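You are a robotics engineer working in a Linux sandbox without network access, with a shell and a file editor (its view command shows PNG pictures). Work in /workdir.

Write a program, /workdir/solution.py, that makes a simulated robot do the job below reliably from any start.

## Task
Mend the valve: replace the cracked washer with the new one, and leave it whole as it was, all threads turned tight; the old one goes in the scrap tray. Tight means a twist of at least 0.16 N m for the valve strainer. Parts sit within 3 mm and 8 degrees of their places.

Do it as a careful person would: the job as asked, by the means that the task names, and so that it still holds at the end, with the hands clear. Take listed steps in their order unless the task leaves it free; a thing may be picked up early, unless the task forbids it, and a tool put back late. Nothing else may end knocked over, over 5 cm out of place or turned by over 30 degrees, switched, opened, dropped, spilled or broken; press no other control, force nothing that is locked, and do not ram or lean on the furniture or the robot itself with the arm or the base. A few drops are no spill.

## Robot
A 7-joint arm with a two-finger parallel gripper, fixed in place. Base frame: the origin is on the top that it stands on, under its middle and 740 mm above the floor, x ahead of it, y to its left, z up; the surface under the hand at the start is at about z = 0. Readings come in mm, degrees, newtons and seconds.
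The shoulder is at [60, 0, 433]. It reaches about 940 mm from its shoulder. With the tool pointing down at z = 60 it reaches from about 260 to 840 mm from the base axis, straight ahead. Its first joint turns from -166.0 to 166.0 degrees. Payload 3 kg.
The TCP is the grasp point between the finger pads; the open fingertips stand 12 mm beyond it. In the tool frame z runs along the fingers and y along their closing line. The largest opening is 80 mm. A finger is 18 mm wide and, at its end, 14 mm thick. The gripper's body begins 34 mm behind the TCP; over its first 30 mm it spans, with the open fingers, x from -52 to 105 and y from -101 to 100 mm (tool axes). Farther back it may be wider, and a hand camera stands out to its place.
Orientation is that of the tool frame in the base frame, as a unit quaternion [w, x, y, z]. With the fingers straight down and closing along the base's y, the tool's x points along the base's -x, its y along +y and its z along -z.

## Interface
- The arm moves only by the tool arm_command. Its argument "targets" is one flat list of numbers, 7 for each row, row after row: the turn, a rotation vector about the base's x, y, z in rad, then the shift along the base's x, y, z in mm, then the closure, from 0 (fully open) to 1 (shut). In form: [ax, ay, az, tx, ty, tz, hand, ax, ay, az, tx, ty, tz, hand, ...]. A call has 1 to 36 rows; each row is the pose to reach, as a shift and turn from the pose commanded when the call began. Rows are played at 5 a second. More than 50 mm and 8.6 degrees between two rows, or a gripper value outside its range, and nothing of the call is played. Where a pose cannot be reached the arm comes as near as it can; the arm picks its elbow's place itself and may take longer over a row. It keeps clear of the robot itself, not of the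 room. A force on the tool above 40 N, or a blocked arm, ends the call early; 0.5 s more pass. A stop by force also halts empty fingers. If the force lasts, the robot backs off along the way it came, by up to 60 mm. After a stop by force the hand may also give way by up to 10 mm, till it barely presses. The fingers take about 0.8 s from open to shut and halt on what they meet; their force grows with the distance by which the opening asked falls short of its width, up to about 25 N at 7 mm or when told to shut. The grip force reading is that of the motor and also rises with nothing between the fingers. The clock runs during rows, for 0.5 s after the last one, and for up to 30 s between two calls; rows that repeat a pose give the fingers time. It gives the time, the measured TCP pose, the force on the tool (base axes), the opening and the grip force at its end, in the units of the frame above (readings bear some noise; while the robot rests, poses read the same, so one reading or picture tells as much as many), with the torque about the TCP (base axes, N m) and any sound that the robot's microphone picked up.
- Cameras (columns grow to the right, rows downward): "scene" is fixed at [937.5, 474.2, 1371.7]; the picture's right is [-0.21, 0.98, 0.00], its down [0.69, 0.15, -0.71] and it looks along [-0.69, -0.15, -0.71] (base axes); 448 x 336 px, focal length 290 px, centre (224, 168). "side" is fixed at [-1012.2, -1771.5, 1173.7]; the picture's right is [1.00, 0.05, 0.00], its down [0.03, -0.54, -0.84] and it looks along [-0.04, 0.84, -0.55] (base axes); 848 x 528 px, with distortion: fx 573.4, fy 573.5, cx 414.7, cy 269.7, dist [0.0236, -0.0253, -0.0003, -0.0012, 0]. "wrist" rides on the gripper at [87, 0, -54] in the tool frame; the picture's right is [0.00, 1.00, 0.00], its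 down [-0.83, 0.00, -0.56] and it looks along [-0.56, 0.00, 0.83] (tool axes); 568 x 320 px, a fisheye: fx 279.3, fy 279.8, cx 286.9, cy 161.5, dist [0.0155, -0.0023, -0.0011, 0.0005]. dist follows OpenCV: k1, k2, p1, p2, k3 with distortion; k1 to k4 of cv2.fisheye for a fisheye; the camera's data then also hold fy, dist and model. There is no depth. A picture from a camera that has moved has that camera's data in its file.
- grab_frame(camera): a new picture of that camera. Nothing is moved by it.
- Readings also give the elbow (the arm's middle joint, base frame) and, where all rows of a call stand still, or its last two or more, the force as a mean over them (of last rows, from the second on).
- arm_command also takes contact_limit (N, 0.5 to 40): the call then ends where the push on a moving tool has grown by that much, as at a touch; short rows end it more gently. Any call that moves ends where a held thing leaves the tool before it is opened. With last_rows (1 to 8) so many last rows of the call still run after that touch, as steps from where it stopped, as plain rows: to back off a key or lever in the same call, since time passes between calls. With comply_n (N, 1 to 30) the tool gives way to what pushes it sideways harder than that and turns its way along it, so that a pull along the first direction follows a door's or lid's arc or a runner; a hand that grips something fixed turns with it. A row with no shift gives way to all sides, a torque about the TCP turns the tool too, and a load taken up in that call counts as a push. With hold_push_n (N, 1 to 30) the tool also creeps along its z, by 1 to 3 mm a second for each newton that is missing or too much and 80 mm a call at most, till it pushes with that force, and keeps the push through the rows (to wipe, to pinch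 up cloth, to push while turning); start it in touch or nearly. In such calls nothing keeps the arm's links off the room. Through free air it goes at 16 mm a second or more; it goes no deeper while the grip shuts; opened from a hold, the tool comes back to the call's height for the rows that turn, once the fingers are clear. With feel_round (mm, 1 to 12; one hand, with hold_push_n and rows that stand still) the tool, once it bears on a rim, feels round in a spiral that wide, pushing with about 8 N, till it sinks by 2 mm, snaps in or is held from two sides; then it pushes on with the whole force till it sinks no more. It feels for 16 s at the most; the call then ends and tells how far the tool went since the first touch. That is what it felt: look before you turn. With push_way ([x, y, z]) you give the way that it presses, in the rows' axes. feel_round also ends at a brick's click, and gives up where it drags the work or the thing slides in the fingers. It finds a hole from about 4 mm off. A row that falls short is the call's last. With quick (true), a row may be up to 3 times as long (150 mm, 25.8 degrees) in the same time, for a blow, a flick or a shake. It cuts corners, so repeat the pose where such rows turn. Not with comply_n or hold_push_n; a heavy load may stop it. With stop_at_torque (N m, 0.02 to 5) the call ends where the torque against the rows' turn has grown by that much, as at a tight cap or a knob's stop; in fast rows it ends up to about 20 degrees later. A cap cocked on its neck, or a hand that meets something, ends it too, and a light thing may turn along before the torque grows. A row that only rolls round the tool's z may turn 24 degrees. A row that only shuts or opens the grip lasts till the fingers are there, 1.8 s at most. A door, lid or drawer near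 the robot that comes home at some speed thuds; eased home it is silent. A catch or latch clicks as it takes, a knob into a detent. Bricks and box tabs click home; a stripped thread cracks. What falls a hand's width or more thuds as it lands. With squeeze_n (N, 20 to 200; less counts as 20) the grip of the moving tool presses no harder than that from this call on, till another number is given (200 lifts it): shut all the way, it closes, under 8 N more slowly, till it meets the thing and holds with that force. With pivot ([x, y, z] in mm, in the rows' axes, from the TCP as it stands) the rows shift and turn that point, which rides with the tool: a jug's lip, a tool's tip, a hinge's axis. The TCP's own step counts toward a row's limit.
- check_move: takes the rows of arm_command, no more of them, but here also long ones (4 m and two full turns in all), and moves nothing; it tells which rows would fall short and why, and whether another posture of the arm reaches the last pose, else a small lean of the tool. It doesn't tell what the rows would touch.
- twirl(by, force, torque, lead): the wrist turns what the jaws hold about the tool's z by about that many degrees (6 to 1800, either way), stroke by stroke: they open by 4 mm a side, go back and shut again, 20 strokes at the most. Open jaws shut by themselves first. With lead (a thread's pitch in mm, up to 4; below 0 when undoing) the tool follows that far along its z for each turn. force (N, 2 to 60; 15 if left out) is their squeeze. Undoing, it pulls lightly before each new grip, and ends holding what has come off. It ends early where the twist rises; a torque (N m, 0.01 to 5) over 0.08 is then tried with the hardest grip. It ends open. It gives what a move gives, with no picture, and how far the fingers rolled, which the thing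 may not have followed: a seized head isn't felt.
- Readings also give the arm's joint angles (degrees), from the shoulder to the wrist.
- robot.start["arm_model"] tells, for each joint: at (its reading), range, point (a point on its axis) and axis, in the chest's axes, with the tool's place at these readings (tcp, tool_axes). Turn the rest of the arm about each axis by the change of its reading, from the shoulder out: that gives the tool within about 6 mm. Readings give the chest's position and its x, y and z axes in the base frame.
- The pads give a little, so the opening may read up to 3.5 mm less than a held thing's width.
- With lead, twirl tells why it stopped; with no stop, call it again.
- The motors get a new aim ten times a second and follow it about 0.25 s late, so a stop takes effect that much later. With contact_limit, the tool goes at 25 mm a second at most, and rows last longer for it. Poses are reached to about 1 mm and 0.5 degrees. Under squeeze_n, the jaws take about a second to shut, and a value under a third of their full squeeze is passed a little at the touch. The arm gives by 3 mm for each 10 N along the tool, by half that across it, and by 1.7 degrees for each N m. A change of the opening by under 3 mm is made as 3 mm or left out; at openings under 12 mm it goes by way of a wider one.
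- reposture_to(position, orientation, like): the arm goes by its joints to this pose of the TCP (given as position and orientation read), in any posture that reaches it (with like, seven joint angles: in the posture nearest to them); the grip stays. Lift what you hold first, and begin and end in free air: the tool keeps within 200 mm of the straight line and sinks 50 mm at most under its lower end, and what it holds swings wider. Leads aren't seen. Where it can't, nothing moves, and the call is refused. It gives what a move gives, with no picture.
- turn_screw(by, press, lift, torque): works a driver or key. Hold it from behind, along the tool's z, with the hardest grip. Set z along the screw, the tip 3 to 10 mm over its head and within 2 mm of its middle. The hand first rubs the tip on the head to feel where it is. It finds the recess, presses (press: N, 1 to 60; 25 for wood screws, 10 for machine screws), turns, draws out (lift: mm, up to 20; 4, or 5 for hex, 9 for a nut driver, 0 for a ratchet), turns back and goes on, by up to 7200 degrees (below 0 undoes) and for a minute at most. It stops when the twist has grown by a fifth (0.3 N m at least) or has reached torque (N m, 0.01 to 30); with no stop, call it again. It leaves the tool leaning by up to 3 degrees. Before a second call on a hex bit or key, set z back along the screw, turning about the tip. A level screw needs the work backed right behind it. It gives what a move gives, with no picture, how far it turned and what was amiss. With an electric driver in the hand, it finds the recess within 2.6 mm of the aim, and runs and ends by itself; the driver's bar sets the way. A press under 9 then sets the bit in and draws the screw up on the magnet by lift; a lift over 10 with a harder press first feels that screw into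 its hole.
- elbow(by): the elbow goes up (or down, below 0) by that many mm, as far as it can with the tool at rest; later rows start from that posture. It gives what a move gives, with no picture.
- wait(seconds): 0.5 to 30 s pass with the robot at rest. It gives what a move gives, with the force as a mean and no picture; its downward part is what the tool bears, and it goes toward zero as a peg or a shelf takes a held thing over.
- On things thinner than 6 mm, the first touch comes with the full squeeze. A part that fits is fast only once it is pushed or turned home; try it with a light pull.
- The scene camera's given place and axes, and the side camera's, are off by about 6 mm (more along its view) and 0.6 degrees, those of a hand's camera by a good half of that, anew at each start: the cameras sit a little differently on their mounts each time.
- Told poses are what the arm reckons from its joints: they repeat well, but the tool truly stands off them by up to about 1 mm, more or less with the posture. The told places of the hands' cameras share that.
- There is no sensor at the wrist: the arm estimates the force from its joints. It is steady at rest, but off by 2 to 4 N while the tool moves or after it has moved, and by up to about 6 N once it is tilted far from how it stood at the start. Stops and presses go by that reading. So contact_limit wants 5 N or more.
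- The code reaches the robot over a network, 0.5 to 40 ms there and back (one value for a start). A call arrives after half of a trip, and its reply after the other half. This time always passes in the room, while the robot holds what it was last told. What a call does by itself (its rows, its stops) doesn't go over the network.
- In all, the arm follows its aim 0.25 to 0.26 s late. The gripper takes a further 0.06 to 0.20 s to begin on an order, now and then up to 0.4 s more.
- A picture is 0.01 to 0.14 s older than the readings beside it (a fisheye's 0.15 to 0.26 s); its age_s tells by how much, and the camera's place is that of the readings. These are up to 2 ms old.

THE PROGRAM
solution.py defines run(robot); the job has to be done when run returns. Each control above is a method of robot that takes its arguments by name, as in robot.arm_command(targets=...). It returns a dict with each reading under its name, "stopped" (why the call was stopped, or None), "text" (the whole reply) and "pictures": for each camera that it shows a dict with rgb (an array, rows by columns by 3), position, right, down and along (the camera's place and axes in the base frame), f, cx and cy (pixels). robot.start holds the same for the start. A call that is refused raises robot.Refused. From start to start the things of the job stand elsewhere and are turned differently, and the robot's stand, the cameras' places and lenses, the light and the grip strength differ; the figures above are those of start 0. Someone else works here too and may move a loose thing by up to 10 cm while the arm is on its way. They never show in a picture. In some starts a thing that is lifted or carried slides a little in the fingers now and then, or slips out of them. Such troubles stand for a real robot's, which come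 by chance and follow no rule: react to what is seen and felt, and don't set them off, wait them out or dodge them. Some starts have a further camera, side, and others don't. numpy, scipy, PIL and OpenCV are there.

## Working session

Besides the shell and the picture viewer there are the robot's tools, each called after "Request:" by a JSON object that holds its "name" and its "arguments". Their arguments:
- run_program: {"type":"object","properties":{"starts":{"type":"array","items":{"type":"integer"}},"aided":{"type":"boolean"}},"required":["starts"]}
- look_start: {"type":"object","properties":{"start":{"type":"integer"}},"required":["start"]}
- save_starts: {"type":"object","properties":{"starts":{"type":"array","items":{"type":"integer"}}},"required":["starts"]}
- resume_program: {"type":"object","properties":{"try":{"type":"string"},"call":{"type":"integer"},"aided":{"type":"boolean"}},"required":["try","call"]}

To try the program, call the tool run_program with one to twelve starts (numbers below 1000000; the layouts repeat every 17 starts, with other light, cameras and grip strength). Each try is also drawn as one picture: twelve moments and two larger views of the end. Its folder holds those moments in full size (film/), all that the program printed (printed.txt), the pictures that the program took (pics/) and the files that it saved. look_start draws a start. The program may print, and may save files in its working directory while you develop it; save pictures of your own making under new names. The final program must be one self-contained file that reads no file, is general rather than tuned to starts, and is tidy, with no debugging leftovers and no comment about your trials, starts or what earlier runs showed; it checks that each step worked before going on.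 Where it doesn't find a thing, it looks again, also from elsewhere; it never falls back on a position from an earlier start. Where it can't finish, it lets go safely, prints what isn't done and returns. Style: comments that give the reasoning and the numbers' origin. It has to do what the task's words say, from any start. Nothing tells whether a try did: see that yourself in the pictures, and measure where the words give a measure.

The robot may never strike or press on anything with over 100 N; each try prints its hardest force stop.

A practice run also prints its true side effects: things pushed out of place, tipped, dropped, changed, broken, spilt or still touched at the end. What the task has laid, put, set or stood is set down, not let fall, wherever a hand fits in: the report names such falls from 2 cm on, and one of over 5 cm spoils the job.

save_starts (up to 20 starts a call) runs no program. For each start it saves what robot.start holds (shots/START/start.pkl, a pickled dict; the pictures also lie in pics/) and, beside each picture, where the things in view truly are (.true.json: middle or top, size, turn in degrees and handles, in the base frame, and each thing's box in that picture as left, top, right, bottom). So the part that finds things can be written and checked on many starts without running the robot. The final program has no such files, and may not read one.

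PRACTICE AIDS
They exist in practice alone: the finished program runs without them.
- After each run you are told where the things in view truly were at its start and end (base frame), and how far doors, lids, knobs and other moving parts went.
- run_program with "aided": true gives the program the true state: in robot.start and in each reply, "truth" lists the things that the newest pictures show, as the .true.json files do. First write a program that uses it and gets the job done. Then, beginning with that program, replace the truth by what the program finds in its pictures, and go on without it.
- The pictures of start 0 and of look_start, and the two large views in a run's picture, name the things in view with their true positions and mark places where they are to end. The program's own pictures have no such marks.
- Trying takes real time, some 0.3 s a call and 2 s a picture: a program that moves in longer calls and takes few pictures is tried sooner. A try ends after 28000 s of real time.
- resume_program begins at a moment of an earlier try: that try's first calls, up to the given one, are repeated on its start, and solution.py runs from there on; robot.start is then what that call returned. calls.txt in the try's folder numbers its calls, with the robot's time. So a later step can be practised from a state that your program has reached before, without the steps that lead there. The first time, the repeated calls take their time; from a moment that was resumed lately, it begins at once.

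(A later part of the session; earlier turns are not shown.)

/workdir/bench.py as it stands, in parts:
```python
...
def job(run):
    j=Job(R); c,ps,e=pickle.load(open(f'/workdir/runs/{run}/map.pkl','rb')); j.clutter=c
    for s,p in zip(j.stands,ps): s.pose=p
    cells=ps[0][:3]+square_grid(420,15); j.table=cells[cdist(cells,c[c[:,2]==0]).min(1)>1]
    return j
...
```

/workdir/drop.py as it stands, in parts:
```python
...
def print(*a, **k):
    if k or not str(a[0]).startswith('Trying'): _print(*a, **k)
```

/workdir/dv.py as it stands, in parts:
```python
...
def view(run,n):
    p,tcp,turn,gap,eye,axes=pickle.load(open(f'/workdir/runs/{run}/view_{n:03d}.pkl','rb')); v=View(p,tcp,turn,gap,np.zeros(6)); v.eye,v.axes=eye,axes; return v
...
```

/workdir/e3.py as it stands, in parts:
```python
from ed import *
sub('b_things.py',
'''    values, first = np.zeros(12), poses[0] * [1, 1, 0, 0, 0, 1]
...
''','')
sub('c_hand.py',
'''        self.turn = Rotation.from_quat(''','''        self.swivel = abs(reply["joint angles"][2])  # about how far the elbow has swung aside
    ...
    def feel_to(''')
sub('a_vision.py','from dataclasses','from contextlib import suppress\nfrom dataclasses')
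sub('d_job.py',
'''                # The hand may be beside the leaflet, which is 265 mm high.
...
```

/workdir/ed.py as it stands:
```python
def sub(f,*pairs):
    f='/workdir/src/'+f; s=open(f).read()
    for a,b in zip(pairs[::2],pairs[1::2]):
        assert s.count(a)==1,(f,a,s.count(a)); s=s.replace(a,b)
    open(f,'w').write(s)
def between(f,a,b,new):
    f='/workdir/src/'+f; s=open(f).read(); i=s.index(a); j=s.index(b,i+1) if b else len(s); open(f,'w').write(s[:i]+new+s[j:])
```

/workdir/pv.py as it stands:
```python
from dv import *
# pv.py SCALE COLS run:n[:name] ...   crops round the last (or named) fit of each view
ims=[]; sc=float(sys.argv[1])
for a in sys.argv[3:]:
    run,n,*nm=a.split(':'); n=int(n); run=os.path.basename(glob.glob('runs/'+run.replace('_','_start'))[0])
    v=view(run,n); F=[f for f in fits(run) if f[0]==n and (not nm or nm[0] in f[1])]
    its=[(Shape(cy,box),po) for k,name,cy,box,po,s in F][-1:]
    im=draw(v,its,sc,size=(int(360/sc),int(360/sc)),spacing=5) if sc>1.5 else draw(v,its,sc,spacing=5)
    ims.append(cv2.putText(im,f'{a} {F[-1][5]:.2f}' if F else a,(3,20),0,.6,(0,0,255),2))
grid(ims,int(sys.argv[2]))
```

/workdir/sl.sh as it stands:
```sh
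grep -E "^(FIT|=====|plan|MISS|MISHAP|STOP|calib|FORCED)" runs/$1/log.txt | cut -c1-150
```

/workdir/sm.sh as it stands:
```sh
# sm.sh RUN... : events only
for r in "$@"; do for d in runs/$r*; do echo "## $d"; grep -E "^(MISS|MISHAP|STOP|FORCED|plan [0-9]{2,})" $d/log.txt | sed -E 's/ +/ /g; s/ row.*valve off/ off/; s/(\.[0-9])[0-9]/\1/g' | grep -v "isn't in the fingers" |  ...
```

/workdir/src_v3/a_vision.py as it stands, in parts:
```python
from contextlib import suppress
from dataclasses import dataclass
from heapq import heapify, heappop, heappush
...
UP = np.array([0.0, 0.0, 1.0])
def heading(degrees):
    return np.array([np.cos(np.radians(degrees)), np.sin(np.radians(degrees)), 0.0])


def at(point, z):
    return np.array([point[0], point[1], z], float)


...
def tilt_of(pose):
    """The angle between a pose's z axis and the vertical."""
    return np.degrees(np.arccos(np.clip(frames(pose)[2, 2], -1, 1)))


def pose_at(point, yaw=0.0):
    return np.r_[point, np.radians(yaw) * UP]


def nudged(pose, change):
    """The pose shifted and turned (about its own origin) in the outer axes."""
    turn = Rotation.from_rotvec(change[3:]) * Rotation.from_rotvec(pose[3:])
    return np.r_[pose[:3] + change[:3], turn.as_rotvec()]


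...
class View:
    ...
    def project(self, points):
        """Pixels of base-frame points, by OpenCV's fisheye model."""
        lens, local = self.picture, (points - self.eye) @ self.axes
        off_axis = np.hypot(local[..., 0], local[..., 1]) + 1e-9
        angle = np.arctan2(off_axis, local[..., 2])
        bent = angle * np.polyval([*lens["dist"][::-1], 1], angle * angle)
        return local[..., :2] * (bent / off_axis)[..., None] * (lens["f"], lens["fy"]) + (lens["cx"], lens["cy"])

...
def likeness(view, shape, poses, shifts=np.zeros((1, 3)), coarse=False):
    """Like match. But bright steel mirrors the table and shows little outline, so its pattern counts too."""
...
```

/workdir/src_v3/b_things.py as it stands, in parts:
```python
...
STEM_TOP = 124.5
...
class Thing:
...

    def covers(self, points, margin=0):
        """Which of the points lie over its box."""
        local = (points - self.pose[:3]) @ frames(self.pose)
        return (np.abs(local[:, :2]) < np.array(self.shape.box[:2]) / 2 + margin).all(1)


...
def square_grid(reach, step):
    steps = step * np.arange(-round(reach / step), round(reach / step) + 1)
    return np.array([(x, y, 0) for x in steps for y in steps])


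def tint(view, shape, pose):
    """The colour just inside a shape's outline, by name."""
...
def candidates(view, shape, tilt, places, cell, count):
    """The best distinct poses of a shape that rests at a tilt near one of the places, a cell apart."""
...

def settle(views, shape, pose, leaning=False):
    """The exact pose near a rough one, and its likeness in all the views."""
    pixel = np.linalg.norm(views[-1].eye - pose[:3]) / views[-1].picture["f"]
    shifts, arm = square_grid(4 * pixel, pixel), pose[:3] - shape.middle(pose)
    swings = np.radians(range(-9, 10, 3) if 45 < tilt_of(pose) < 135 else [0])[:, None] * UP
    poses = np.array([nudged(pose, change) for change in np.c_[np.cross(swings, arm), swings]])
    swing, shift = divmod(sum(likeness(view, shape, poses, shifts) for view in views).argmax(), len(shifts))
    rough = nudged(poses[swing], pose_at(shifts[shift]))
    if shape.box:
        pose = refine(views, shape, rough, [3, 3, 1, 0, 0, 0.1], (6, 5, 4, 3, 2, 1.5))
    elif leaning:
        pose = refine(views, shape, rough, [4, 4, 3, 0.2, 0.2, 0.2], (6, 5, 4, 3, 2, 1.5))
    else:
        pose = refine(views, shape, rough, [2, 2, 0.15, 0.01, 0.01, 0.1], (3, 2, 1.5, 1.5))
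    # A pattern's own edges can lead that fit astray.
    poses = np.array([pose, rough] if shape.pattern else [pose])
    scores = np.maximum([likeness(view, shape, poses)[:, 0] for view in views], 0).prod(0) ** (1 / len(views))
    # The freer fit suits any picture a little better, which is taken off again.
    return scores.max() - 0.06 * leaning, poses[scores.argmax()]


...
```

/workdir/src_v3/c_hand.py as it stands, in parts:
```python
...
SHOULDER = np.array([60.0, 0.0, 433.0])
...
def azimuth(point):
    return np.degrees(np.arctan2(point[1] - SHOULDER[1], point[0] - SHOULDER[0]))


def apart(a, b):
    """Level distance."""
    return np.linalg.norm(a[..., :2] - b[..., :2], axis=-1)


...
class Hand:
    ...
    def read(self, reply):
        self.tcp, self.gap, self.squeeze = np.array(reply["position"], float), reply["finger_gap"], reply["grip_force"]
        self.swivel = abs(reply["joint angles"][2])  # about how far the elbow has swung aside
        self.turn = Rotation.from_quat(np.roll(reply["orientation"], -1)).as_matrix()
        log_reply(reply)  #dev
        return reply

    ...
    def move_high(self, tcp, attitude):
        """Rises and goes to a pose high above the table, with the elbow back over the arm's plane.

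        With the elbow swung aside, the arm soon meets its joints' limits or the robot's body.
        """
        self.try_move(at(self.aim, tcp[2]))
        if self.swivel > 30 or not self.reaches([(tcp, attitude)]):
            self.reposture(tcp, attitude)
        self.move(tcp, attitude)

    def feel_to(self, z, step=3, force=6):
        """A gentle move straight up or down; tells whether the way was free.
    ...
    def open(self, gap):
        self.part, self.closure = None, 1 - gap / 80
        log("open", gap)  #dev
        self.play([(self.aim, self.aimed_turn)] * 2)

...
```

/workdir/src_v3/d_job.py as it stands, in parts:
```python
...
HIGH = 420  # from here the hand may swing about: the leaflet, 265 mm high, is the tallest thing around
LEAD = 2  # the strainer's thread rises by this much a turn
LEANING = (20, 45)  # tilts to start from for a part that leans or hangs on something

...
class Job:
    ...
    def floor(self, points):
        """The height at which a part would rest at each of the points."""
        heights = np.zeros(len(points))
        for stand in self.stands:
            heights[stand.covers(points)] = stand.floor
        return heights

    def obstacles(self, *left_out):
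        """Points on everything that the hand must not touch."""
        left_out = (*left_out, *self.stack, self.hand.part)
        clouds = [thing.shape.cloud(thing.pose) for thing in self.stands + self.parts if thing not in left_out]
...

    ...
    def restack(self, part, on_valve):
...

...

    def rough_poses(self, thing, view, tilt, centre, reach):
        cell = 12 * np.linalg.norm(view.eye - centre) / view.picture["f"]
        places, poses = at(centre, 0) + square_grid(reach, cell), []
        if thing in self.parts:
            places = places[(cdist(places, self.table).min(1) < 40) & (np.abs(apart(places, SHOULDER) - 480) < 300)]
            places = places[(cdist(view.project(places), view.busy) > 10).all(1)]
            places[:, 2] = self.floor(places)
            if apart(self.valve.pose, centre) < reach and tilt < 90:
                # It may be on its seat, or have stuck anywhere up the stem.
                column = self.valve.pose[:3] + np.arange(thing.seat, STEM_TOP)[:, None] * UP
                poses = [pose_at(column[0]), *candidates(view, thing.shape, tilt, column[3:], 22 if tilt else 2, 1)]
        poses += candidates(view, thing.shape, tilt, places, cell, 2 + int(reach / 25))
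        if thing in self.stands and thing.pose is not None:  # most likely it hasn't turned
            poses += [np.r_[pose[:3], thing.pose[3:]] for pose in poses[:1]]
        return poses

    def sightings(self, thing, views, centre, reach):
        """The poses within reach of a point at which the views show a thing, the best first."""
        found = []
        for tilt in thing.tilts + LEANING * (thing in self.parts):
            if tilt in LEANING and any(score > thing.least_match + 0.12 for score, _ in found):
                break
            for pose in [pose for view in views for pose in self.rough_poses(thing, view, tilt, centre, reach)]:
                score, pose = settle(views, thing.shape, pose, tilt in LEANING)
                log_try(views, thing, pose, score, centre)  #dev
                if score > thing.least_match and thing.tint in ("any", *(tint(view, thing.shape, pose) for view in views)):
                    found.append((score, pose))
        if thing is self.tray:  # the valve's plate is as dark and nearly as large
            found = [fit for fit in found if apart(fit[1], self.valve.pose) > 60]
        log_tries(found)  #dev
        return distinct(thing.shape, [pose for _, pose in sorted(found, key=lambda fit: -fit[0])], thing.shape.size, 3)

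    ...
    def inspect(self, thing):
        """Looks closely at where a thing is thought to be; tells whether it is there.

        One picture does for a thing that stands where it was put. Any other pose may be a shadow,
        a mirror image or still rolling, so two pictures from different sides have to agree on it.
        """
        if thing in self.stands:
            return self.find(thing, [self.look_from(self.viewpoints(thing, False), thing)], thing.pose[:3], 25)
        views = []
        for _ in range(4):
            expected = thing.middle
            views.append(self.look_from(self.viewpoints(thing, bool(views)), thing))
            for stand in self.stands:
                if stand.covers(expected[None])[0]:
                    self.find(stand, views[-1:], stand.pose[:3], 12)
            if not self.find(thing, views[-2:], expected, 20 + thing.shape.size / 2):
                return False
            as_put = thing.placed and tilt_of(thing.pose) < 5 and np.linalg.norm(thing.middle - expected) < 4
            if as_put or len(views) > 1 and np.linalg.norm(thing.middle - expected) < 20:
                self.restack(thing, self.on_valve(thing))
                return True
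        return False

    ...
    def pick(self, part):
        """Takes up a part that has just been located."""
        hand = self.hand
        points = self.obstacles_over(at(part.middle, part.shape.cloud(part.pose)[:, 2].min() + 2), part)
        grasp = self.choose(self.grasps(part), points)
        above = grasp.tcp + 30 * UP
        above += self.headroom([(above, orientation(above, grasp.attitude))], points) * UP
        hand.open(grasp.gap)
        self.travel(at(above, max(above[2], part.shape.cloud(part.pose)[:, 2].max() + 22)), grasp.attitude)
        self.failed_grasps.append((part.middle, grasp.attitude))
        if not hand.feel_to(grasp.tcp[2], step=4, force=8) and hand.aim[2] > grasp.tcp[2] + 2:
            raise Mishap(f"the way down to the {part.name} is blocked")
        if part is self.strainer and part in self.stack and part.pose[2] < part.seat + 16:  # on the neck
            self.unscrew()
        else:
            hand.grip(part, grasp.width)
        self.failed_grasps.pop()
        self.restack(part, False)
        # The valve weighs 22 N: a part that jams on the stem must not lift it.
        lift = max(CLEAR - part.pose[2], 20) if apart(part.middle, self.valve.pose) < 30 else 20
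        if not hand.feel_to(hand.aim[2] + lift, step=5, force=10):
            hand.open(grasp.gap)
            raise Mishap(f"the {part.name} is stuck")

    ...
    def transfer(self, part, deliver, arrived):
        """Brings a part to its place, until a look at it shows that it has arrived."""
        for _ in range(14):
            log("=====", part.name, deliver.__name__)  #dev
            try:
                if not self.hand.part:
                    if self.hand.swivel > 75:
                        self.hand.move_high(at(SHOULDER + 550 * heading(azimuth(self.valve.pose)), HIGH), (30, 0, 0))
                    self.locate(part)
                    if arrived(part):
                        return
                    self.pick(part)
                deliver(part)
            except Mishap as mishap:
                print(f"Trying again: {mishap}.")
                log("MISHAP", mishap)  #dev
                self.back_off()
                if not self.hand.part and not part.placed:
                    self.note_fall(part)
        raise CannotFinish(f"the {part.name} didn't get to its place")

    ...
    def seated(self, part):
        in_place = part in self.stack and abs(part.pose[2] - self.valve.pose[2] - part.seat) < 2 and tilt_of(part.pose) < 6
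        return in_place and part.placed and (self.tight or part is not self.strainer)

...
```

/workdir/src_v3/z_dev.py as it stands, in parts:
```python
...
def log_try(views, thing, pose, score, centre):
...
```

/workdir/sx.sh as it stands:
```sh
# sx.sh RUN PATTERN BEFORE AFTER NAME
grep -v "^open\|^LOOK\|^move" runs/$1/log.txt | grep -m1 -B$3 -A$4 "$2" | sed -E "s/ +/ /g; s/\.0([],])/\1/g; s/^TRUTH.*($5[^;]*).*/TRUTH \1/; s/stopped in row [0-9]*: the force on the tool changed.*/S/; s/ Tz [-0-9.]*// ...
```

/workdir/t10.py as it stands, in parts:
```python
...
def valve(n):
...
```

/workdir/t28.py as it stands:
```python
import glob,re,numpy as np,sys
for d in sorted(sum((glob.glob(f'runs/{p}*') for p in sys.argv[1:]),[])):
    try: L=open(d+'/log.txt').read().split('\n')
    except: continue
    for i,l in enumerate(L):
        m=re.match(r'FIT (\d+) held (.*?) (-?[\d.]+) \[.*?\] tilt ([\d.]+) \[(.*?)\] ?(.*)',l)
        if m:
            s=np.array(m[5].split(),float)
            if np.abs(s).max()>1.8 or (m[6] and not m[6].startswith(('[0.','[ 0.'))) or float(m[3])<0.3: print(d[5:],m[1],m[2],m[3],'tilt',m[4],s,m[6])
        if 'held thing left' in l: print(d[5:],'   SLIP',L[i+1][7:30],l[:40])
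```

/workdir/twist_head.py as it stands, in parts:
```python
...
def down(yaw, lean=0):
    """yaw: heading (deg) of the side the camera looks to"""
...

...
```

```bash
cd /workdir && cat > e4.py <<'E'
from ed import *
between('d_job.py','    def rough_poses(','        if thing is self.tray:','''    def rough_poses(self, thing, view, tilt, askew, centre, reach):
        cell = 12 * np.linalg.norm(view.eye - centre) / view.picture["f"]
        places, poses = at(centre, 0) + square_grid(reach, cell), []
        if thing in self.parts:
            places = places[(cdist(places, self.table).min(1) < 40) & (np.abs(apart(places, SHOULDER) - 480) < 300)]
            places = places[(cdist(view.project(places), view.busy) > 10).all(1)]
            places[:, 2] = self.floor(places)
            if apart(self.valve.pose, centre) < reach and tilt < 90:
                # It may be on its seat, or have stuck anywhere up the stem.
                column = self.valve.pose[:3] + np.arange(thing.seat, STEM_TOP)[:, None] * UP
                poses = candidates(view, thing.shape, tilt, column[3:], 22 if tilt else 2, 1) if askew else [pose_at(column[0])]
        if tilt or not askew:
            poses += candidates(view, thing.shape, tilt, places, cell, 2 + int(reach / 25))
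        if thing in self.stands and thing.pose is not None:  # most likely it hasn't turned
            poses += [np.r_[pose[:3], thing.pose[3:]] for pose in poses[:1]]
        return poses

    def likeness_needed(self, thing, pose):
        """Less will do where the thing was left, and on the bare table, where chance gives under 0.18."""
        middle = thing.shape.middle(pose)
        if thing in self.parts and not self.floor(middle[None])[0]:
            if apart(self.obstacles(thing), middle).min() > thing.shape.size / 2 + 15:
                return 0.6 * thing.least_match
        return thing.least_match * (0.7 if thing.left_at(pose) else 1)

    def sightings(self, thing, views, centre, reach):
        """The poses within reach of a point at which the views show a thing, the best first."""
        found = []
        for tilt, askew in [*product(thing.tilts, [False]), *product(ASKEW if thing in self.parts else (), [True])]:
            if askew and any(score > thing.least_match + 0.12 for score, _ in found):
                break
            for pose in [pose for view in views for pose in self.rough_poses(thing, view, tilt, askew, centre, reach)]:
                score, pose = settle(views, thing.shape, pose, askew)
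                log_try(views, thing, pose, score, centre)  #dev
                tints = ("any", *(tint(view, thing.shape, pose) for view in views))
                if thing.tint in tints and score > self.likeness_needed(thing, pose):
                    found.append((score, pose))
''')
sub('d_job.py','LEANING = (20, 45)  # tilts to start from for a part that leans or hangs on something','ASKEW = (0, 20, 45)  # tilts to start from for a part that sticks, leans or hangs on something',
'''            expected = thing.middle
''','''            before, expected = replace(thing), thing.middle
''',
'''            as_put = thing.placed and tilt_of(thing.pose) < 5 and np.linalg.norm(thing.middle - expected) < 4
            if as_put or''','''            if before.left_at(thing.pose) or''',
'''                    if arrived(part):
''','''                    if arrived(part):
                        part.placed = True
''',
'''            hand.open(grasp.gap)
            raise''','''            hand.feel_to(grasp.tcp[2], force=10)
            hand.open(grasp.gap)
            raise''',
'''        in_place = part in self.stack and abs(part.pose[2] - self.valve.pose[2] - part.seat) < 2 and tilt_of(part.pose) < 6
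''','''        # The spring is too loose on the stem to stick, and its picture is unsure by a coil (5 mm).
        height, tilt = (6, 15) if part is self.spring else (2, 6)
        in_place = part in self.stack and abs(part.pose[2] - self.valve.pose[2] - part.seat) < height and tilt_of(part.pose) < tilt
''')
sub('b_things.py','''    def covers(self''','''    def left_at(self, pose):
        """Whether a pose is the upright one in which it was last seen or set down."""
        known = self.placed and self.pose is not None
        return known and tilt_of(pose) < 5 and np.linalg.norm(self.shape.middle(pose) - self.middle) < 4

    def covers(self''',
'pose, leaning=False):','pose, askew=False):','elif leaning:','elif askew:','0.06 * leaning','0.06 * askew')
sub('a_vision.py','import dataclass','import dataclass, replace')
E
python e4.py
python build.py dev drop.py
```

```text
1434 lines
```

Request:
{"name": "run_program", "arguments": {"starts": [17,19,20,21,22], "aided": true}}

```text
start 17: the program ran to its end; ended at 668 s after 417 calls; force stops 0; side effects: none; picture: runs/035_start17/film.png
truly, at the start (base frame, mm): foot valve middle [176.0, 492.0, 63.0], turned 13.0 degrees; new washer middle [49.0, 372.0, 9.0], turned -35.0 degrees; valve strainer middle [176.0, 492.0, 95.0], turned 13.0 degrees; scrap tray inside top [291.0, 625.0, 4.0], turned 18.0 degrees; yellow fish t-shirt middle [-250.0, 352.0, 32.0], its own corners (two of the hem, then the upper outer ends) [[-232.0, 346.0, 21.0], [-242.0, 364.0, 1.0], [-306.0, 323.0, 1.0], [-193.0, 443.0, 8.0]], the middle of its top edge [-292.0, 399.0, 1.0], 19% lying open; foot valve leaflet middle [11.0, 622.0, 133.0], turned 43.0 degrees; valve parts dish middle [49.0, 372.0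, 5.0], turned 55.0 degrees
truly, at the end (base frame, mm): foot valve middle [174.0, 490.0, 63.0], turned 13.0 degrees; new washer middle [174.0, 489.0, 80.0], turned -52.0 degrees; valve strainer middle [174.0, 490.0, 95.0], turned -25.0 degrees; cracked washer middle [292.0, 625.0, 9.0], turned 4.0 degrees; scrap tray inside top [291.0, 625.0, 4.0], turned 18.0 degrees; foot valve leaflet middle [11.0, 622.0, 133.0], turned 43.0 degrees; valve parts dish middle [49.0, 372.0, 5.0], turned 55.0 degrees; scrap tray middle [291.0, 625.0, 13.0], turned 18.0 degrees
The valve is mended.

start 19: the program ran to its end; ended at 804 s after 426 calls; force stops 0; side effects: none; picture: runs/035_start19/film.png
truly, at the start (base frame, mm): foot valve middle [242.0, 484.0, 63.0], turned -106.0 degrees; new washer middle [142.0, 646.0, 9.0], turned 178.0 degrees; valve strainer middle [242.0, 484.0, 95.0], turned -106.0 degrees; scrap tray inside top [168.0, 320.0, 4.0], turned -83.0 degrees; foot valve leaflet middle [436.0, 503.0, 133.0], turned -87.0 degrees; scrap tray middle [168.0, 320.0, 13.0], turned -83.0 degrees; yellow banana plug middle [500.0, 209.0, 45.0], turned -90.0 degrees; blue banana plug middle [500.0, 168.0, 45.0], turned -90.0 degrees; valve parts dish middle [142.0, 646.0, 5.0], turned -92.0 degrees; red banana plug middle [500.0, 127.0, 45.0], turned -90.0 degrees; yellow test lead middle [397.0, 106.0, 13.0]; red test lead middle [391.0, 86.0, 18.0]; black banana plug middle [500.0, 86.0, 45.0], turned -90.0 degrees
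truly, at the end (base frame, mm): foot valve middle [242.0, 484.0, 63.0], turned -106.0 degrees; new washer middle [242.0, 483.0, 80.0], turned 165.0 degrees; valve poppet middle [241.0, 483.0, 93.0], turned -147.0 degrees; valve spring middle [241.0, 483.0, 113.0], turned -58.0 degrees; valve strainer middle [182.0, 561.0, 32.0], turned -44.0 degrees; cracked washer middle [167.0, 321.0, 9.0], turned -84.0 degrees; scrap tray inside top [168.0, 320.0, 4.0], turned -83.0 degrees; yellow banana plug middle [500.0, 209.0, 45.0], turned -90.0 degrees; blue banana plug middle [500.0, 168.0, 45.0], turned -90.0 degrees; red banana plug middle [500.0, 127.0, 45.0], turned -90.0 degrees; black banana plug middle [500.0, 86.0, 45.0], turned -90.0 degrees; red banana plug middle [500.0, 44.0, 45.0], turned -90.0 degrees; yellow test lead middle [397.0, 106.0, 13.0]; homework circuit board middle [560.0, 65.0, 62.0], turned -90.0 degrees; red test lead middle [391.0, 86.0, 18.0]; blue test lead middle [397.0, 65.0, 14.0]
Stopped: the strainer wasn't found. Not done: screw the strainer tight.

start 20: the program ran to its end; ended at 759 s after 461 calls; force stops 0; side effects: none; picture: runs/035_start20/film.png
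truly, at the start (base frame, mm): foot valve middle [453.0, 155.0, 63.0], turned -150.0 degrees; new washer middle [594.0, 257.0, 9.0], turned 134.0 degrees; valve strainer middle [453.0, 155.0, 95.0], turned -150.0 degrees; scrap tray inside top [351.0, -28.0, 4.0], turned -145.0 degrees; foot valve leaflet middle [672.0, 4.0, 133.0], turned -139.0 degrees; scrap tray middle [351.0, -28.0, 13.0], turned -145.0 degrees; yellow banana plug middle [501.0, -277.0, 45.0], turned -135.0 degrees; valve parts dish middle [594.0, 257.0, 5.0], turned -136.0 degrees; blue banana plug middle [472.0, -306.0, 45.0], turned -135.0 degrees
truly, at the end (base frame, mm): foot valve middle [453.0, 155.0, 63.0], turned -151.0 degrees; new washer middle [453.0, 155.0, 80.0], turned 127.0 degrees; valve strainer middle [453.0, 155.0, 95.0], turned -99.0 degrees; cracked washer middle [347.0, -32.0, 9.0], turned 107.0 degrees; scrap tray inside top [351.0, -28.0, 4.0], turned -145.0 degrees; foot valve leaflet middle [672.0, 4.0, 133.0], turned -139.0 degrees; valve parts dish middle [594.0, 257.0, 5.0], turned -136.0 degrees; scrap tray middle [351.0, -28.0, 13.0], turned -145.0 degrees
truly, parts that move: pink sewing box lid turns from 90 (shut) to 0 (open) degrees: 0 at the start, 0 to 0 on the way, 0 at the end; pink sewing box left lid wing turns from 90 (shut) to 0 (open) degrees: 0 at the start, 0 to 0 on the way, 0 at the end; pink sewing box right lid wing turns from 90 (shut) to 0 (open) degrees: 0 at the start, 0 to 0 on the way, 0 at the end; pink sewing box lid flap turns from 90 (shut) to 0 (open) degrees: 0 at the start, 0 to 0 on the way, 0 at the end
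The valve is mended.

start 21: the program ran to its end; ended at 720 s after 793 calls; force stops 0; side effects: valve strainer on the floor; picture: runs/035_start21/film.png
truly, at the start (base frame, mm): foot valve middle [481.0, 181.0, 63.0], turned -30.0 degrees; new washer middle [294.0, 235.0, 9.0], turned -112.0 degrees; valve strainer middle [481.0, 181.0, 95.0], turned -30.0 degrees; scrap tray inside top [650.0, 266.0, 4.0], turned -22.0 degrees; scrap tray middle [650.0, 266.0, 13.0], turned -22.0 degrees; foot valve leaflet middle [472.0, 479.0, 133.0], turned 2.0 degrees; valve parts dish middle [294.0, 235.0, 5.0], turned -22.0 degrees
truly, at the end (base frame, mm): foot valve middle [481.0, 181.0, 63.0], turned -30.0 degrees; new washer middle [481.0, 180.0, 80.0], turned -134.0 degrees; valve poppet middle [480.0, 181.0, 93.0], turned -26.0 degrees; valve spring middle [480.0, 180.0, 113.0], turned 157.0 degrees; valve strainer middle [-174.0, -469.0, -714.0], turned -91.0 degrees; cracked washer middle [651.0, 267.0, 9.0], turned -28.0 degrees; scrap tray inside top [650.0, 266.0, 4.0], turned -22.0 degrees
Stopped: the strainer wasn't found. Not done: screw the strainer tight.

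start 22: the program ran to its end; ended at 977 s after 588 calls; force stops 0; side effects: none; picture: runs/035_start22/film.png
truly, at the start (base frame, mm): foot valve middle [481.0, 214.0, 63.0], turned 18.0 degrees; new washer middle [293.0, 200.0, 9.0], turned -113.0 degrees; valve strainer middle [481.0, 214.0, 95.0], turned 18.0 degrees; scrap tray inside top [647.0, 206.0, 4.0], turned -7.0 degrees; foot valve leaflet middle [472.0, 473.0, 133.0], turned -11.0 degrees; valve parts dish middle [293.0, 200.0, 5.0], turned -23.0 degrees; scrap tray middle [647.0, 206.0, 13.0], turned -7.0 degrees; yellow banana plug middle [742.0, 549.0, 45.0], turned 0.0 degrees
truly, at the end (base frame, mm): foot valve middle [480.0, 213.0, 63.0], turned 15.0 degrees; new washer middle [480.0, 214.0, 80.0], turned 159.0 degrees; valve strainer middle [480.0, 213.0, 95.0], turned 39.0 degrees; cracked washer middle [645.0, 206.0, 9.0], turned -126.0 degrees; scrap tray inside top [647.0, 206.0, 4.0], turned -7.0 degrees; foot valve leaflet middle [472.0, 473.0, 133.0], turned -11.0 degrees; scrap tray middle [647.0, 206.0, 13.0], turned -7.0 degrees; valve parts dish middle [293.0, 200.0, 5.0], turned -23.0 degrees
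468.0 MISS new washer
The valve is mended.
```

```bash
cd /workdir; sh sm.sh 035 | grep -v "^plan [12]"; python t28.py 034 035 | grep SLIP;  sh sl.sh 035_start19 | sed -E 's/ +/ /g' | cut -c1-130 | awk '/===== strainer fit/{p++} p>0' | grep -v "FIT [0-9]* valve" | head -22; grep TRUTH runs/035_start19/log.txt | grep -o "valve strainer[^;]*" | uniq -c | tail -3
```

```text
## runs/035_start17
FORCED DROP strainer [222.0 414.4 201.6] off 89.9
FORCED DROP spring [175.4 491.4 123.2 ] off 0.1
FORCED DROP poppet [173.2 489.4 106.9] off 0.3
FORCED DROP poppet [265.8 265.5 101.4] off 242.4
## runs/035_start19
FORCED DROP strainer [ 31.7 467.6 112.9] off 210.0
FORCED DROP spring [277.1 330.7 159.2] off 156.8
FORCED DROP poppet [271.3 243.2 135.4 ] off 241.9
plan 75.6 75.6 [271.5 237.7 15.6] [ 70 -20 0] 45.0 0
plan 72.2 72.2 [270.8 243.5 18.4 ] [-80. 44. 0.] 46.0 0
FORCED DROP poppet [271.0 241.8 160. ] off 242.4
FORCED DROP strainer [ 31.4 468.1 200.7] off 209.9
STOPPED the strainer wasn't found
## runs/035_start20
FORCED DROP spring [479.1 204.6 158.5] off 55.5
FORCED DROP poppet [499.4 394.6 164.9] off 244.1
FORCED DROP cracked washer [421.6 63.1 164.0] off 97.5
FORCED DROP new washer [595.2 256.3 68.4] off 173.4
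FORCED DROP poppet [594.6 419.7 37.5] off 299.7
FORCED DROP spring [459.5 161.5 163.3] off 8.4
## runs/035_start21
FORCED DROP strainer [454.4 117.7 200.8] off 68.1
FORCED DROP poppet [555.4 96.8 165.4] off 112.3
FORCED DROP poppet [480.9 180.8 132.2] off 0.1
plan 40.1 39.6 [551.6 46.9 14.8] [30 10 0] 24.8 0
FORCED DROP spring [551.6 46.9 22.8] off 151.9
plan 39.4 39.4 [541.4 39.0 14.5] [20 10 0] 26.6 0
plan 32.2 32.0 [608.7 108.1 21.0] [-30. 48. 0.] 24.3 0
plan 31.0 30.8 [608.7 108.1 21.0] [-30. 48. 0.] 24.3 0
MISHAP the arm was stopped on its way
plan 31.8 31.8 [402.3 -10.9 54.6] [100. 16.8 0. ] 63.3 270
FORCED DROP strainer [404.2 12.1 204. ] off 185.1
STOPPED the strainer wasn't found
## runs/035_start22
FORCED DROP spring [487.4 215.1 160.7] off 7.1
FORCED DROP poppet [477.1 188.8 204.8 ] off 25.5
FORCED DROP cracked washer [538.0 217.2 185.6] off 57.6
FORCED DROP new washer [292.4 200.3 71.2] off 188.5
MISS new washer
plan 42.3 31.5 [489.6 215.7 137.5] [-20 50 0] 43.0 0
plan 50.0 50.0 [390.4 46.2 14.7] [130 -10 0] 45.5 0
plan 51.3 51.3 [387.8 3.5 18.7] [10. 36. 0.] 45.9 12
plan 45.7 45.7 [389.3 5.9 19.4] [-50. 44. 0.] 45.9 0
FORCED DROP poppet [389.3 5.9 97.2] off 227.5
plan 45.1 45.1 [375.5 94.9 15.6] [ 90 -20 0] 45.1 0
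plan 39.9 39.9 [389.6 5.3 18.7] [-50. 44. 0.] 45.6 0
plan 38.6 38.6 [389.8 5.1 19.7] [-50. 44. 0.] 45.6 0
FORCED DROP spring [455.1 113.3 172.6] off 104.0
034_start14    SLIP the spring isn't in the    t 438.6 p [425.4, 46.0, 166.4] F [2.6
034_start19    SLIP the poppet isn't in the    t 682.7 p [240.8, 483.1, 164.4] F [0.
035_start19    SLIP the poppet isn't in the    t 389.3 p [299.7, 242.3, 165.4] F [0.
035_start21    SLIP the spring isn't in the    t 382.9 p [615.9, 106.4, 158.4] F [0.
===== strainer fit
plan 1.59 1.59 [ 34.77 453.64 160. ] [30 0 0] 25.8 0
FIT 39 strainer 0.42 [ 25.07 488.65 25.78] tilt 89.93 ['grey'] mid [ 35.4 453.5 25.8] OK
plan 2.59 2.59 [ 35.37 453.53 160. ] [-20 0 0] 25.8 0
FIT 40 strainer 0.42 [ 24.9 488.97 25.78] tilt 90.0 ['grey', 'grey'] mid [ 35.2 453.9 25.8] OK
plan 24.82 24.82 [ 40.41 436.2 25.78] [ 10 -10 0] 63.11 0
plan 0.6 0.6 [ 31.43 468.15 54.91] [40. 79.82 0. ] 63.1 0
FORCED DROP strainer [ 31.43 468.15 200.74] row 11 of 12 valve off 209.97
MISHAP the strainer isn't in the fingers
===== strainer fit
plan 2.0 2.0 [ 52.79 435.1 200. ] [30 0 0] 72.0 0
FIT 41 strainer 0.07 [ 90.39 518.06 25.8 ] tilt 89.98 ['grey'] mid [ 96.7 554.1 25.8] no
plan 4.0 4.0 [ 30.67 468.42 200. ] [30 10 0] 80.0 0
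FIT 42 strainer 0.28 [237.47 475.47 18.7 ] tilt 0.0 ['brass'] mid [237.5 475.5 55.3] no
plan 4.0 4.0 [ 30.67 468.42 200. ] [170 10 0] 80.0 0
FIT 43 strainer 0.31 [207.36 578.68 25.8 ] tilt 89.91 ['grey'] mid [179.8 554.6 25.9] no
plan 4.0 4.0 [230.67 468.42 200. ] [30 10 0] 80.0 0
FIT 44 strainer 0.32 [240.32 485.31 91.9 ] tilt 180.0 ['brass'] mid [240.3 485.3 55.3] no
plan 4.0 4.0 [130.67 641.63 200. ] [30 10 0] 80.0 0
FIT 45 strainer 0.42 [162.12 537.14 18.24] tilt 45.0 ['grey'] mid [178.4 557.3 44.1] OK
plan 2.0 2.0 [190.77 519.21 200. ] [30 0 0] 72.0 0
FIT 46 strainer 0.36 [151.1 522.43 25.8 ] tilt 90.0 ['grey'] mid [172.6 552. 25.8] OK
     13 valve strainer [242.0, 484.0, 95.0] 0
     21 valve strainer [36.0, 454.0, 26.0] 90
     19 valve strainer [182.0, 561.0, 32.0] 102
```

```bash
cd /workdir && sh sl.sh 035_start19 | sed -E 's/ +/ /g' | cut -c1-130 | grep "FIT \(4[6-9]\|5[0-9]\) strainer"; python pv.py 2 4 035_19:43 035_19:45 035_19:46 035_19:47; sh sx.sh 035_start21 "stopped on its way" 10 12 "valve strainer" 230
```

```text
FIT 46 strainer 0.36 [151.1 522.43 25.8 ] tilt 90.0 ['grey'] mid [172.6 552. 25.8] OK
FIT 47 strainer 0.31 [198.32 587.83 25.81] tilt 89.93 ['grey', 'grey'] mid [176.6 558.4 25.9] no
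FIT 48 strainer 0.22 [-209.35 679.09 18.24] tilt 45.0 ['red'] mid [-186.9 666.2 44.1] no
FIT 49 strainer 0.19 [-190.02 501.61 25.8 ] tilt 90.0 ['red'] mid [-190. 465. 25.8] no
FIT 50 strainer 0.36 [126.7 343.95 13.98] tilt 26.59 ['grey'] mid [118.8 329.6 46.7] OK
FIT 51 strainer 0.23 [133.43 342.18 23.47] tilt 44.43 ['grey'] mid [142.5 318.2 49.6] no
FIT 52 strainer 0.3 [204.14 292.8 12.82] tilt 20.0 ['grey'] mid [193.3 286.5 47.2] no
FIT 53 strainer 0.25 [100. 597.8 12.23] tilt 18.13 ['blue'] mid [103.8 587.1 47. ] no
FIT 54 strainer 0.36 [127.15 341.62 12.82] tilt 20.0 ['grey'] mid [116.3 347.9 47.2] OK
FIT 55 strainer 0.21 [133.36 342.32 25.13] tilt 42.92 ['grey'] mid [142.9 319.3 51.9] no
FIT 56 strainer 0.4 [200.79 586.08 25.8 ] tilt 90.0 ['grey'] mid [176.3 558.9 25.8] OK
FIT 57 strainer 0.36 [146.73 518.95 25.8 ] tilt 89.84 ['grey'] mid [168.3 548.5 25.9] OK
FIT 58 strainer 0.31 [146.94 522.25 25.8 ] tilt 90.0 ['grey', 'grey'] mid [170. 550.7 25.8] no
FIT 59 strainer 0.1 [518.77 233.5 25.8 ] tilt 90.0 ['grey'] mid [505.7 199.3 25.8] no
plan 21.61 21.61 [412.93 46.93 25.73] [ 50 -27 0] 62.08 0
 t 533.3 p [422.3, 62.4, 159.7] F [0.1, 0.2, -0.8] gap 62.3 0.1 j [ 29 10 -15 160 16 10 8] 
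 t 536.0 p [413.3, 46.6, 160.6] F [-1.5, 0.5, 0.1] gap 62.3 0.1 j [-60 26 40 166 -42 -15 -39] 
 t 537.1 p [412.6, 47.1, 72.8] F [-0.7, 0.5, 0.8] gap 62.3 0.1 j [-37 41 21 158 -30 -22 -50] 
 t 540.1 p [412.5, 46.8, 25.3] F [-1.4, -0.3, 0] gap 62.3 0.0 j [-32 49 17 152 -28 -22 -51] 
 t 541.4 p [412.5, 46.8, 25.2] F [-1.4, -0.5, 0.1] gap 51.3 20.9 j [-32 49 17 152 -28 -22 -51] 
 t 542.8 p [412.9, 46.7, 45.6] F [-1.8, -0.9, -0.8] gap 51.3 21.0 j [-34 46 18 155 -28 -22 -50] 
plan 1.6 1.6 [390.44 30.83 55.32] [-30. 67.4 0. ] 63.3 0
 t 545.6 p [412.2, 46.8, 200.7] F [-0.1, -0.2, -0.5] gap 51.3 20.3 j [ -45 18 24 154 -103 -20 24] 
 t 547.5 p [405.2, 42.1, 200.2] F [0.5, -0.4, -2.3] gap 51.3 20.9 j [ 45 25 -47 135 -146 -33 119] ['out of reach: row 6 (row 6: joint 6, 7 at its end (1 is at the shoulder); short by 2.0 mm and 10.0 degrees)']
MISHAP the arm was stopped on its way
 t 548.2 p [404.4, 41.4, 204] F [-0.6, -0.2, -2.6] gap 51.3 21.1 j [ 46 24 -47 135 -147 -33 119] ['out of reach: row 1 (row 1: joint 6, 7 at its end (1 is at the shoulder); short by 6.0 mm and 0.0 degrees)']
===== strainer fit
plan 31.81 31.81 [402.3 -10.95 54.64] [100. 16.85 0. ] 63.3 270
FORCED DROP strainer [404.22 12.19 204. ] row 4 of 9 valve off 185.15
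 t 564.6 p [403.9, 22.7, 202.1] F [1.1, 0, -1.1] gap 60 20.8 j [ 36 24 -35 132 -164 -33 116] ['forced']
MISHAP the strainer isn't in the fingers
 t 566.0 p [403.9, 22.7, 202.1] F [1.2, 0, -0.4] gap 72.3 0.2 j [ 36 24 -35 132 -164 -33 116] ['heard: thud']
 t 566.7 p [403.1, 23.5, 206.1] F [1.4, -0.6, -1.3] gap 72.3 0.0 j [ 37 23 -35 132 -165 -33 116] ['out of reach: row 1 (row 1: joint 5, 6 at its end (1 is at the shoulder); short by 6.0 mm and 0.0 degrees)', 'heard: thud, thud']
===== strainer fit
plan 2.0 2.0 [381.27 12.86 200. ] [30 0 0] 72.3 0
 t 568.0 p [381.3, 12.5, 205.9] F [0.9, -0.5, -0.6] gap 72.3 0.2 j [ 44 20 -50 140 -148 -30 115] 
 t 568.7 p [381.3, 12.8, 199.6] F [1.2, -0.8, -0.7] gap 72.3 0.0 j [ 42 21 -48 140 -147 -29 114] 
```

View /workdir/v/m.png

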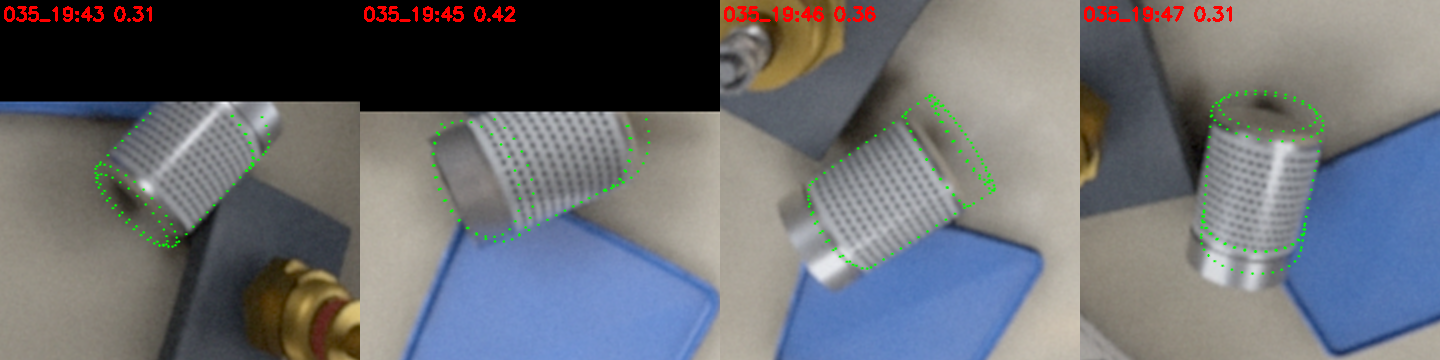

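```bash
cd /workdir && cat > e4.py <<'E'
from ed import *
sub('d_job.py','ASKEW = (0, 20, 45) ','ASKEW = (0, 20, 45, 90) ',
'''                if not self.hand.part:
                    if self.hand.swivel > 75:
                        self.hand.move_high(at(SHOULDER + 550 * heading(azimuth(self.valve.pose)), HIGH), (30, 0, 0))
''','''                if self.hand.contortion > 75:
                    self.hand.move_high(at(SHOULDER + 550 * heading(azimuth(self.valve.pose)), HIGH), (30, 0, 0))
                if not self.hand.part:
''',
'''            for pose in [pose for view in views for pose in self.rough_poses(thing, view, tilt, askew, centre, reach)]:
                score, pose = settle(views, thing.shape, pose, askew)
                log_try(views, thing, pose, score, centre)  #dev
                tints = ("any", *(tint(view, thing.shape, pose) for view in views))
''','''            for score, pose in [settle(views, view, thing.shape, rough, askew)
                                for view in views for rough in self.rough_poses(thing, view, tilt, askew, centre, reach)]:
                log_try(views, thing, pose, score, centre)  #dev
                tints = ("any", *(tint(view, thing.shape, pose) for view in views))
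''')
sub('c_hand.py','''        self.swivel = abs(reply["joint angles"][2])  # about how far the elbow has swung aside
''','''        # How far the elbow has swung aside, or the forearm has rolled beyond the usual.
        self.contortion = max(abs(reply["joint angles"][2]), abs(reply["joint angles"][4]) - 35)
''','self.swivel > 30','self.contortion > 30')
between('b_things.py','def settle(','    if shape.box:','''def settle(views, source, shape, pose, askew=False):
    """The exact pose near a rough one from the source view, and its likeness in all the views."""
    sight, arm = source.eye - shape.middle(pose), pose[:3] - shape.middle(pose)
    pixel = np.linalg.norm(sight) / source.picture["f"]
    shifts = square_grid(4 * pixel, pixel)
    swings = np.radians(range(-9, 10, 3) if 45 < tilt_of(pose) < 135 else [0])[:, None] * UP
    # What rests on a rim is nearer than it seemed, which takes a second view to tell.
    rises = (0, 4, 8, 12, 16) if askew and len(views) > 1 and tilt_of(pose) > 1 else (0,)
    poses = np.array([nudged(pose, np.r_[np.cross(swing, arm) + rise * sight / sight[2], swing])
                      for swing, rise in product(swings, rises)])
    best, shift = divmod(sum(likeness(view, shape, poses, shifts) for view in views).argmax(), len(shifts))
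    rough = nudged(poses[best], pose_at(shifts[shift]))
''')
E
python e4.py; cat > t25.py <<'E'
from bench import *
for run,c,N in (('035_start19',(175,555,26),([46],[46,47],[57,58])),('020_start15',(434,206,36),([13],[14,16]))):
  j=job(run); th=j.strainer; j.restack(th,False); j.new_washer.pose=j.dish.pose; th.placed=False
  for ns in N:
    vs=[view(run,n) for n in ns]; t0=time.process_time()
    ps=j.sightings(th,vs,np.array(c,float),57)
    print(ns,[(th.shape.middle(p).round(),p[:3].round(),tilt_of(p).round(),[likeness(v,th.shape,p[None]).item().__round__(2) for v in vs]) for p in ps],round(time.process_time()-t0,1))
E
python t25.py
```

```text
[46] [(array([173., 552.,  26.]), array([151., 522.,  26.]), np.float64(90.0), [0.36])] 4.0
[46, 47] [] 11.0
[57, 58] [] 10.8
[13] [(array([434., 229., 124.]), array([423., 253.,  99.]), np.float64(46.0), [0.6])] 4.5
[14, 16] [(array([434., 229., 124.]), array([423., 253.,  99.]), np.float64(46.0), [0.51, 0.63])] 8.0
```

```bash
cd /workdir && cat > e4.py <<'E'
from ed import *
sub('d_job.py','ASKEW = (0, 20, 45, 90) ','ASKEW = (0, 20, 45, 76, 104) ',
'''            for score, pose in [settle(views, view, thing.shape, rough, askew)
                                for view in views for rough in self.rough_poses(thing, view, tilt, askew, centre, reach)]:
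''','''            for rough in [pose for view in views for pose in self.rough_poses(thing, view, tilt, askew, centre, reach)]:
                score, pose = settle(views, thing.shape, rough, askew)
''')
between('b_things.py','def settle(','    if shape.box:','''def settle(views, shape, pose, askew=False):
    """The exact pose near a rough one, and its likeness in all the views."""
    pixel = np.linalg.norm(views[-1].eye - pose[:3]) / views[-1].picture["f"]
    shifts, arm = square_grid(4 * pixel, pixel), pose[:3] - shape.middle(pose)
    swings = np.radians(range(-9, 10, 3) if 40 < tilt_of(pose) < 135 else [0])[:, None] * UP
    poses = np.array([nudged(pose, change) for change in np.c_[np.cross(swings, arm), swings]])
    swing, shift = divmod(sum(likeness(view, shape, poses, shifts) for view in views).argmax(), len(shifts))
    rough = nudged(poses[swing], pose_at(shifts[shift]))
''')
E
python e4.py; python t25.py
```

```text
[46] [(array([172., 552.,  26.]), array([151., 522.,  26.]), np.float64(90.0), [0.36])] 5.5
[46, 47] [] 11.0
[57, 58] [] 11.3
[13] [(array([434., 229., 124.]), array([423., 253.,  99.]), np.float64(46.0), [0.6])] 5.0
[14, 16] [(array([434., 229., 124.]), array([423., 253.,  99.]), np.float64(46.0), [0.52, 0.63])] 6.2
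```

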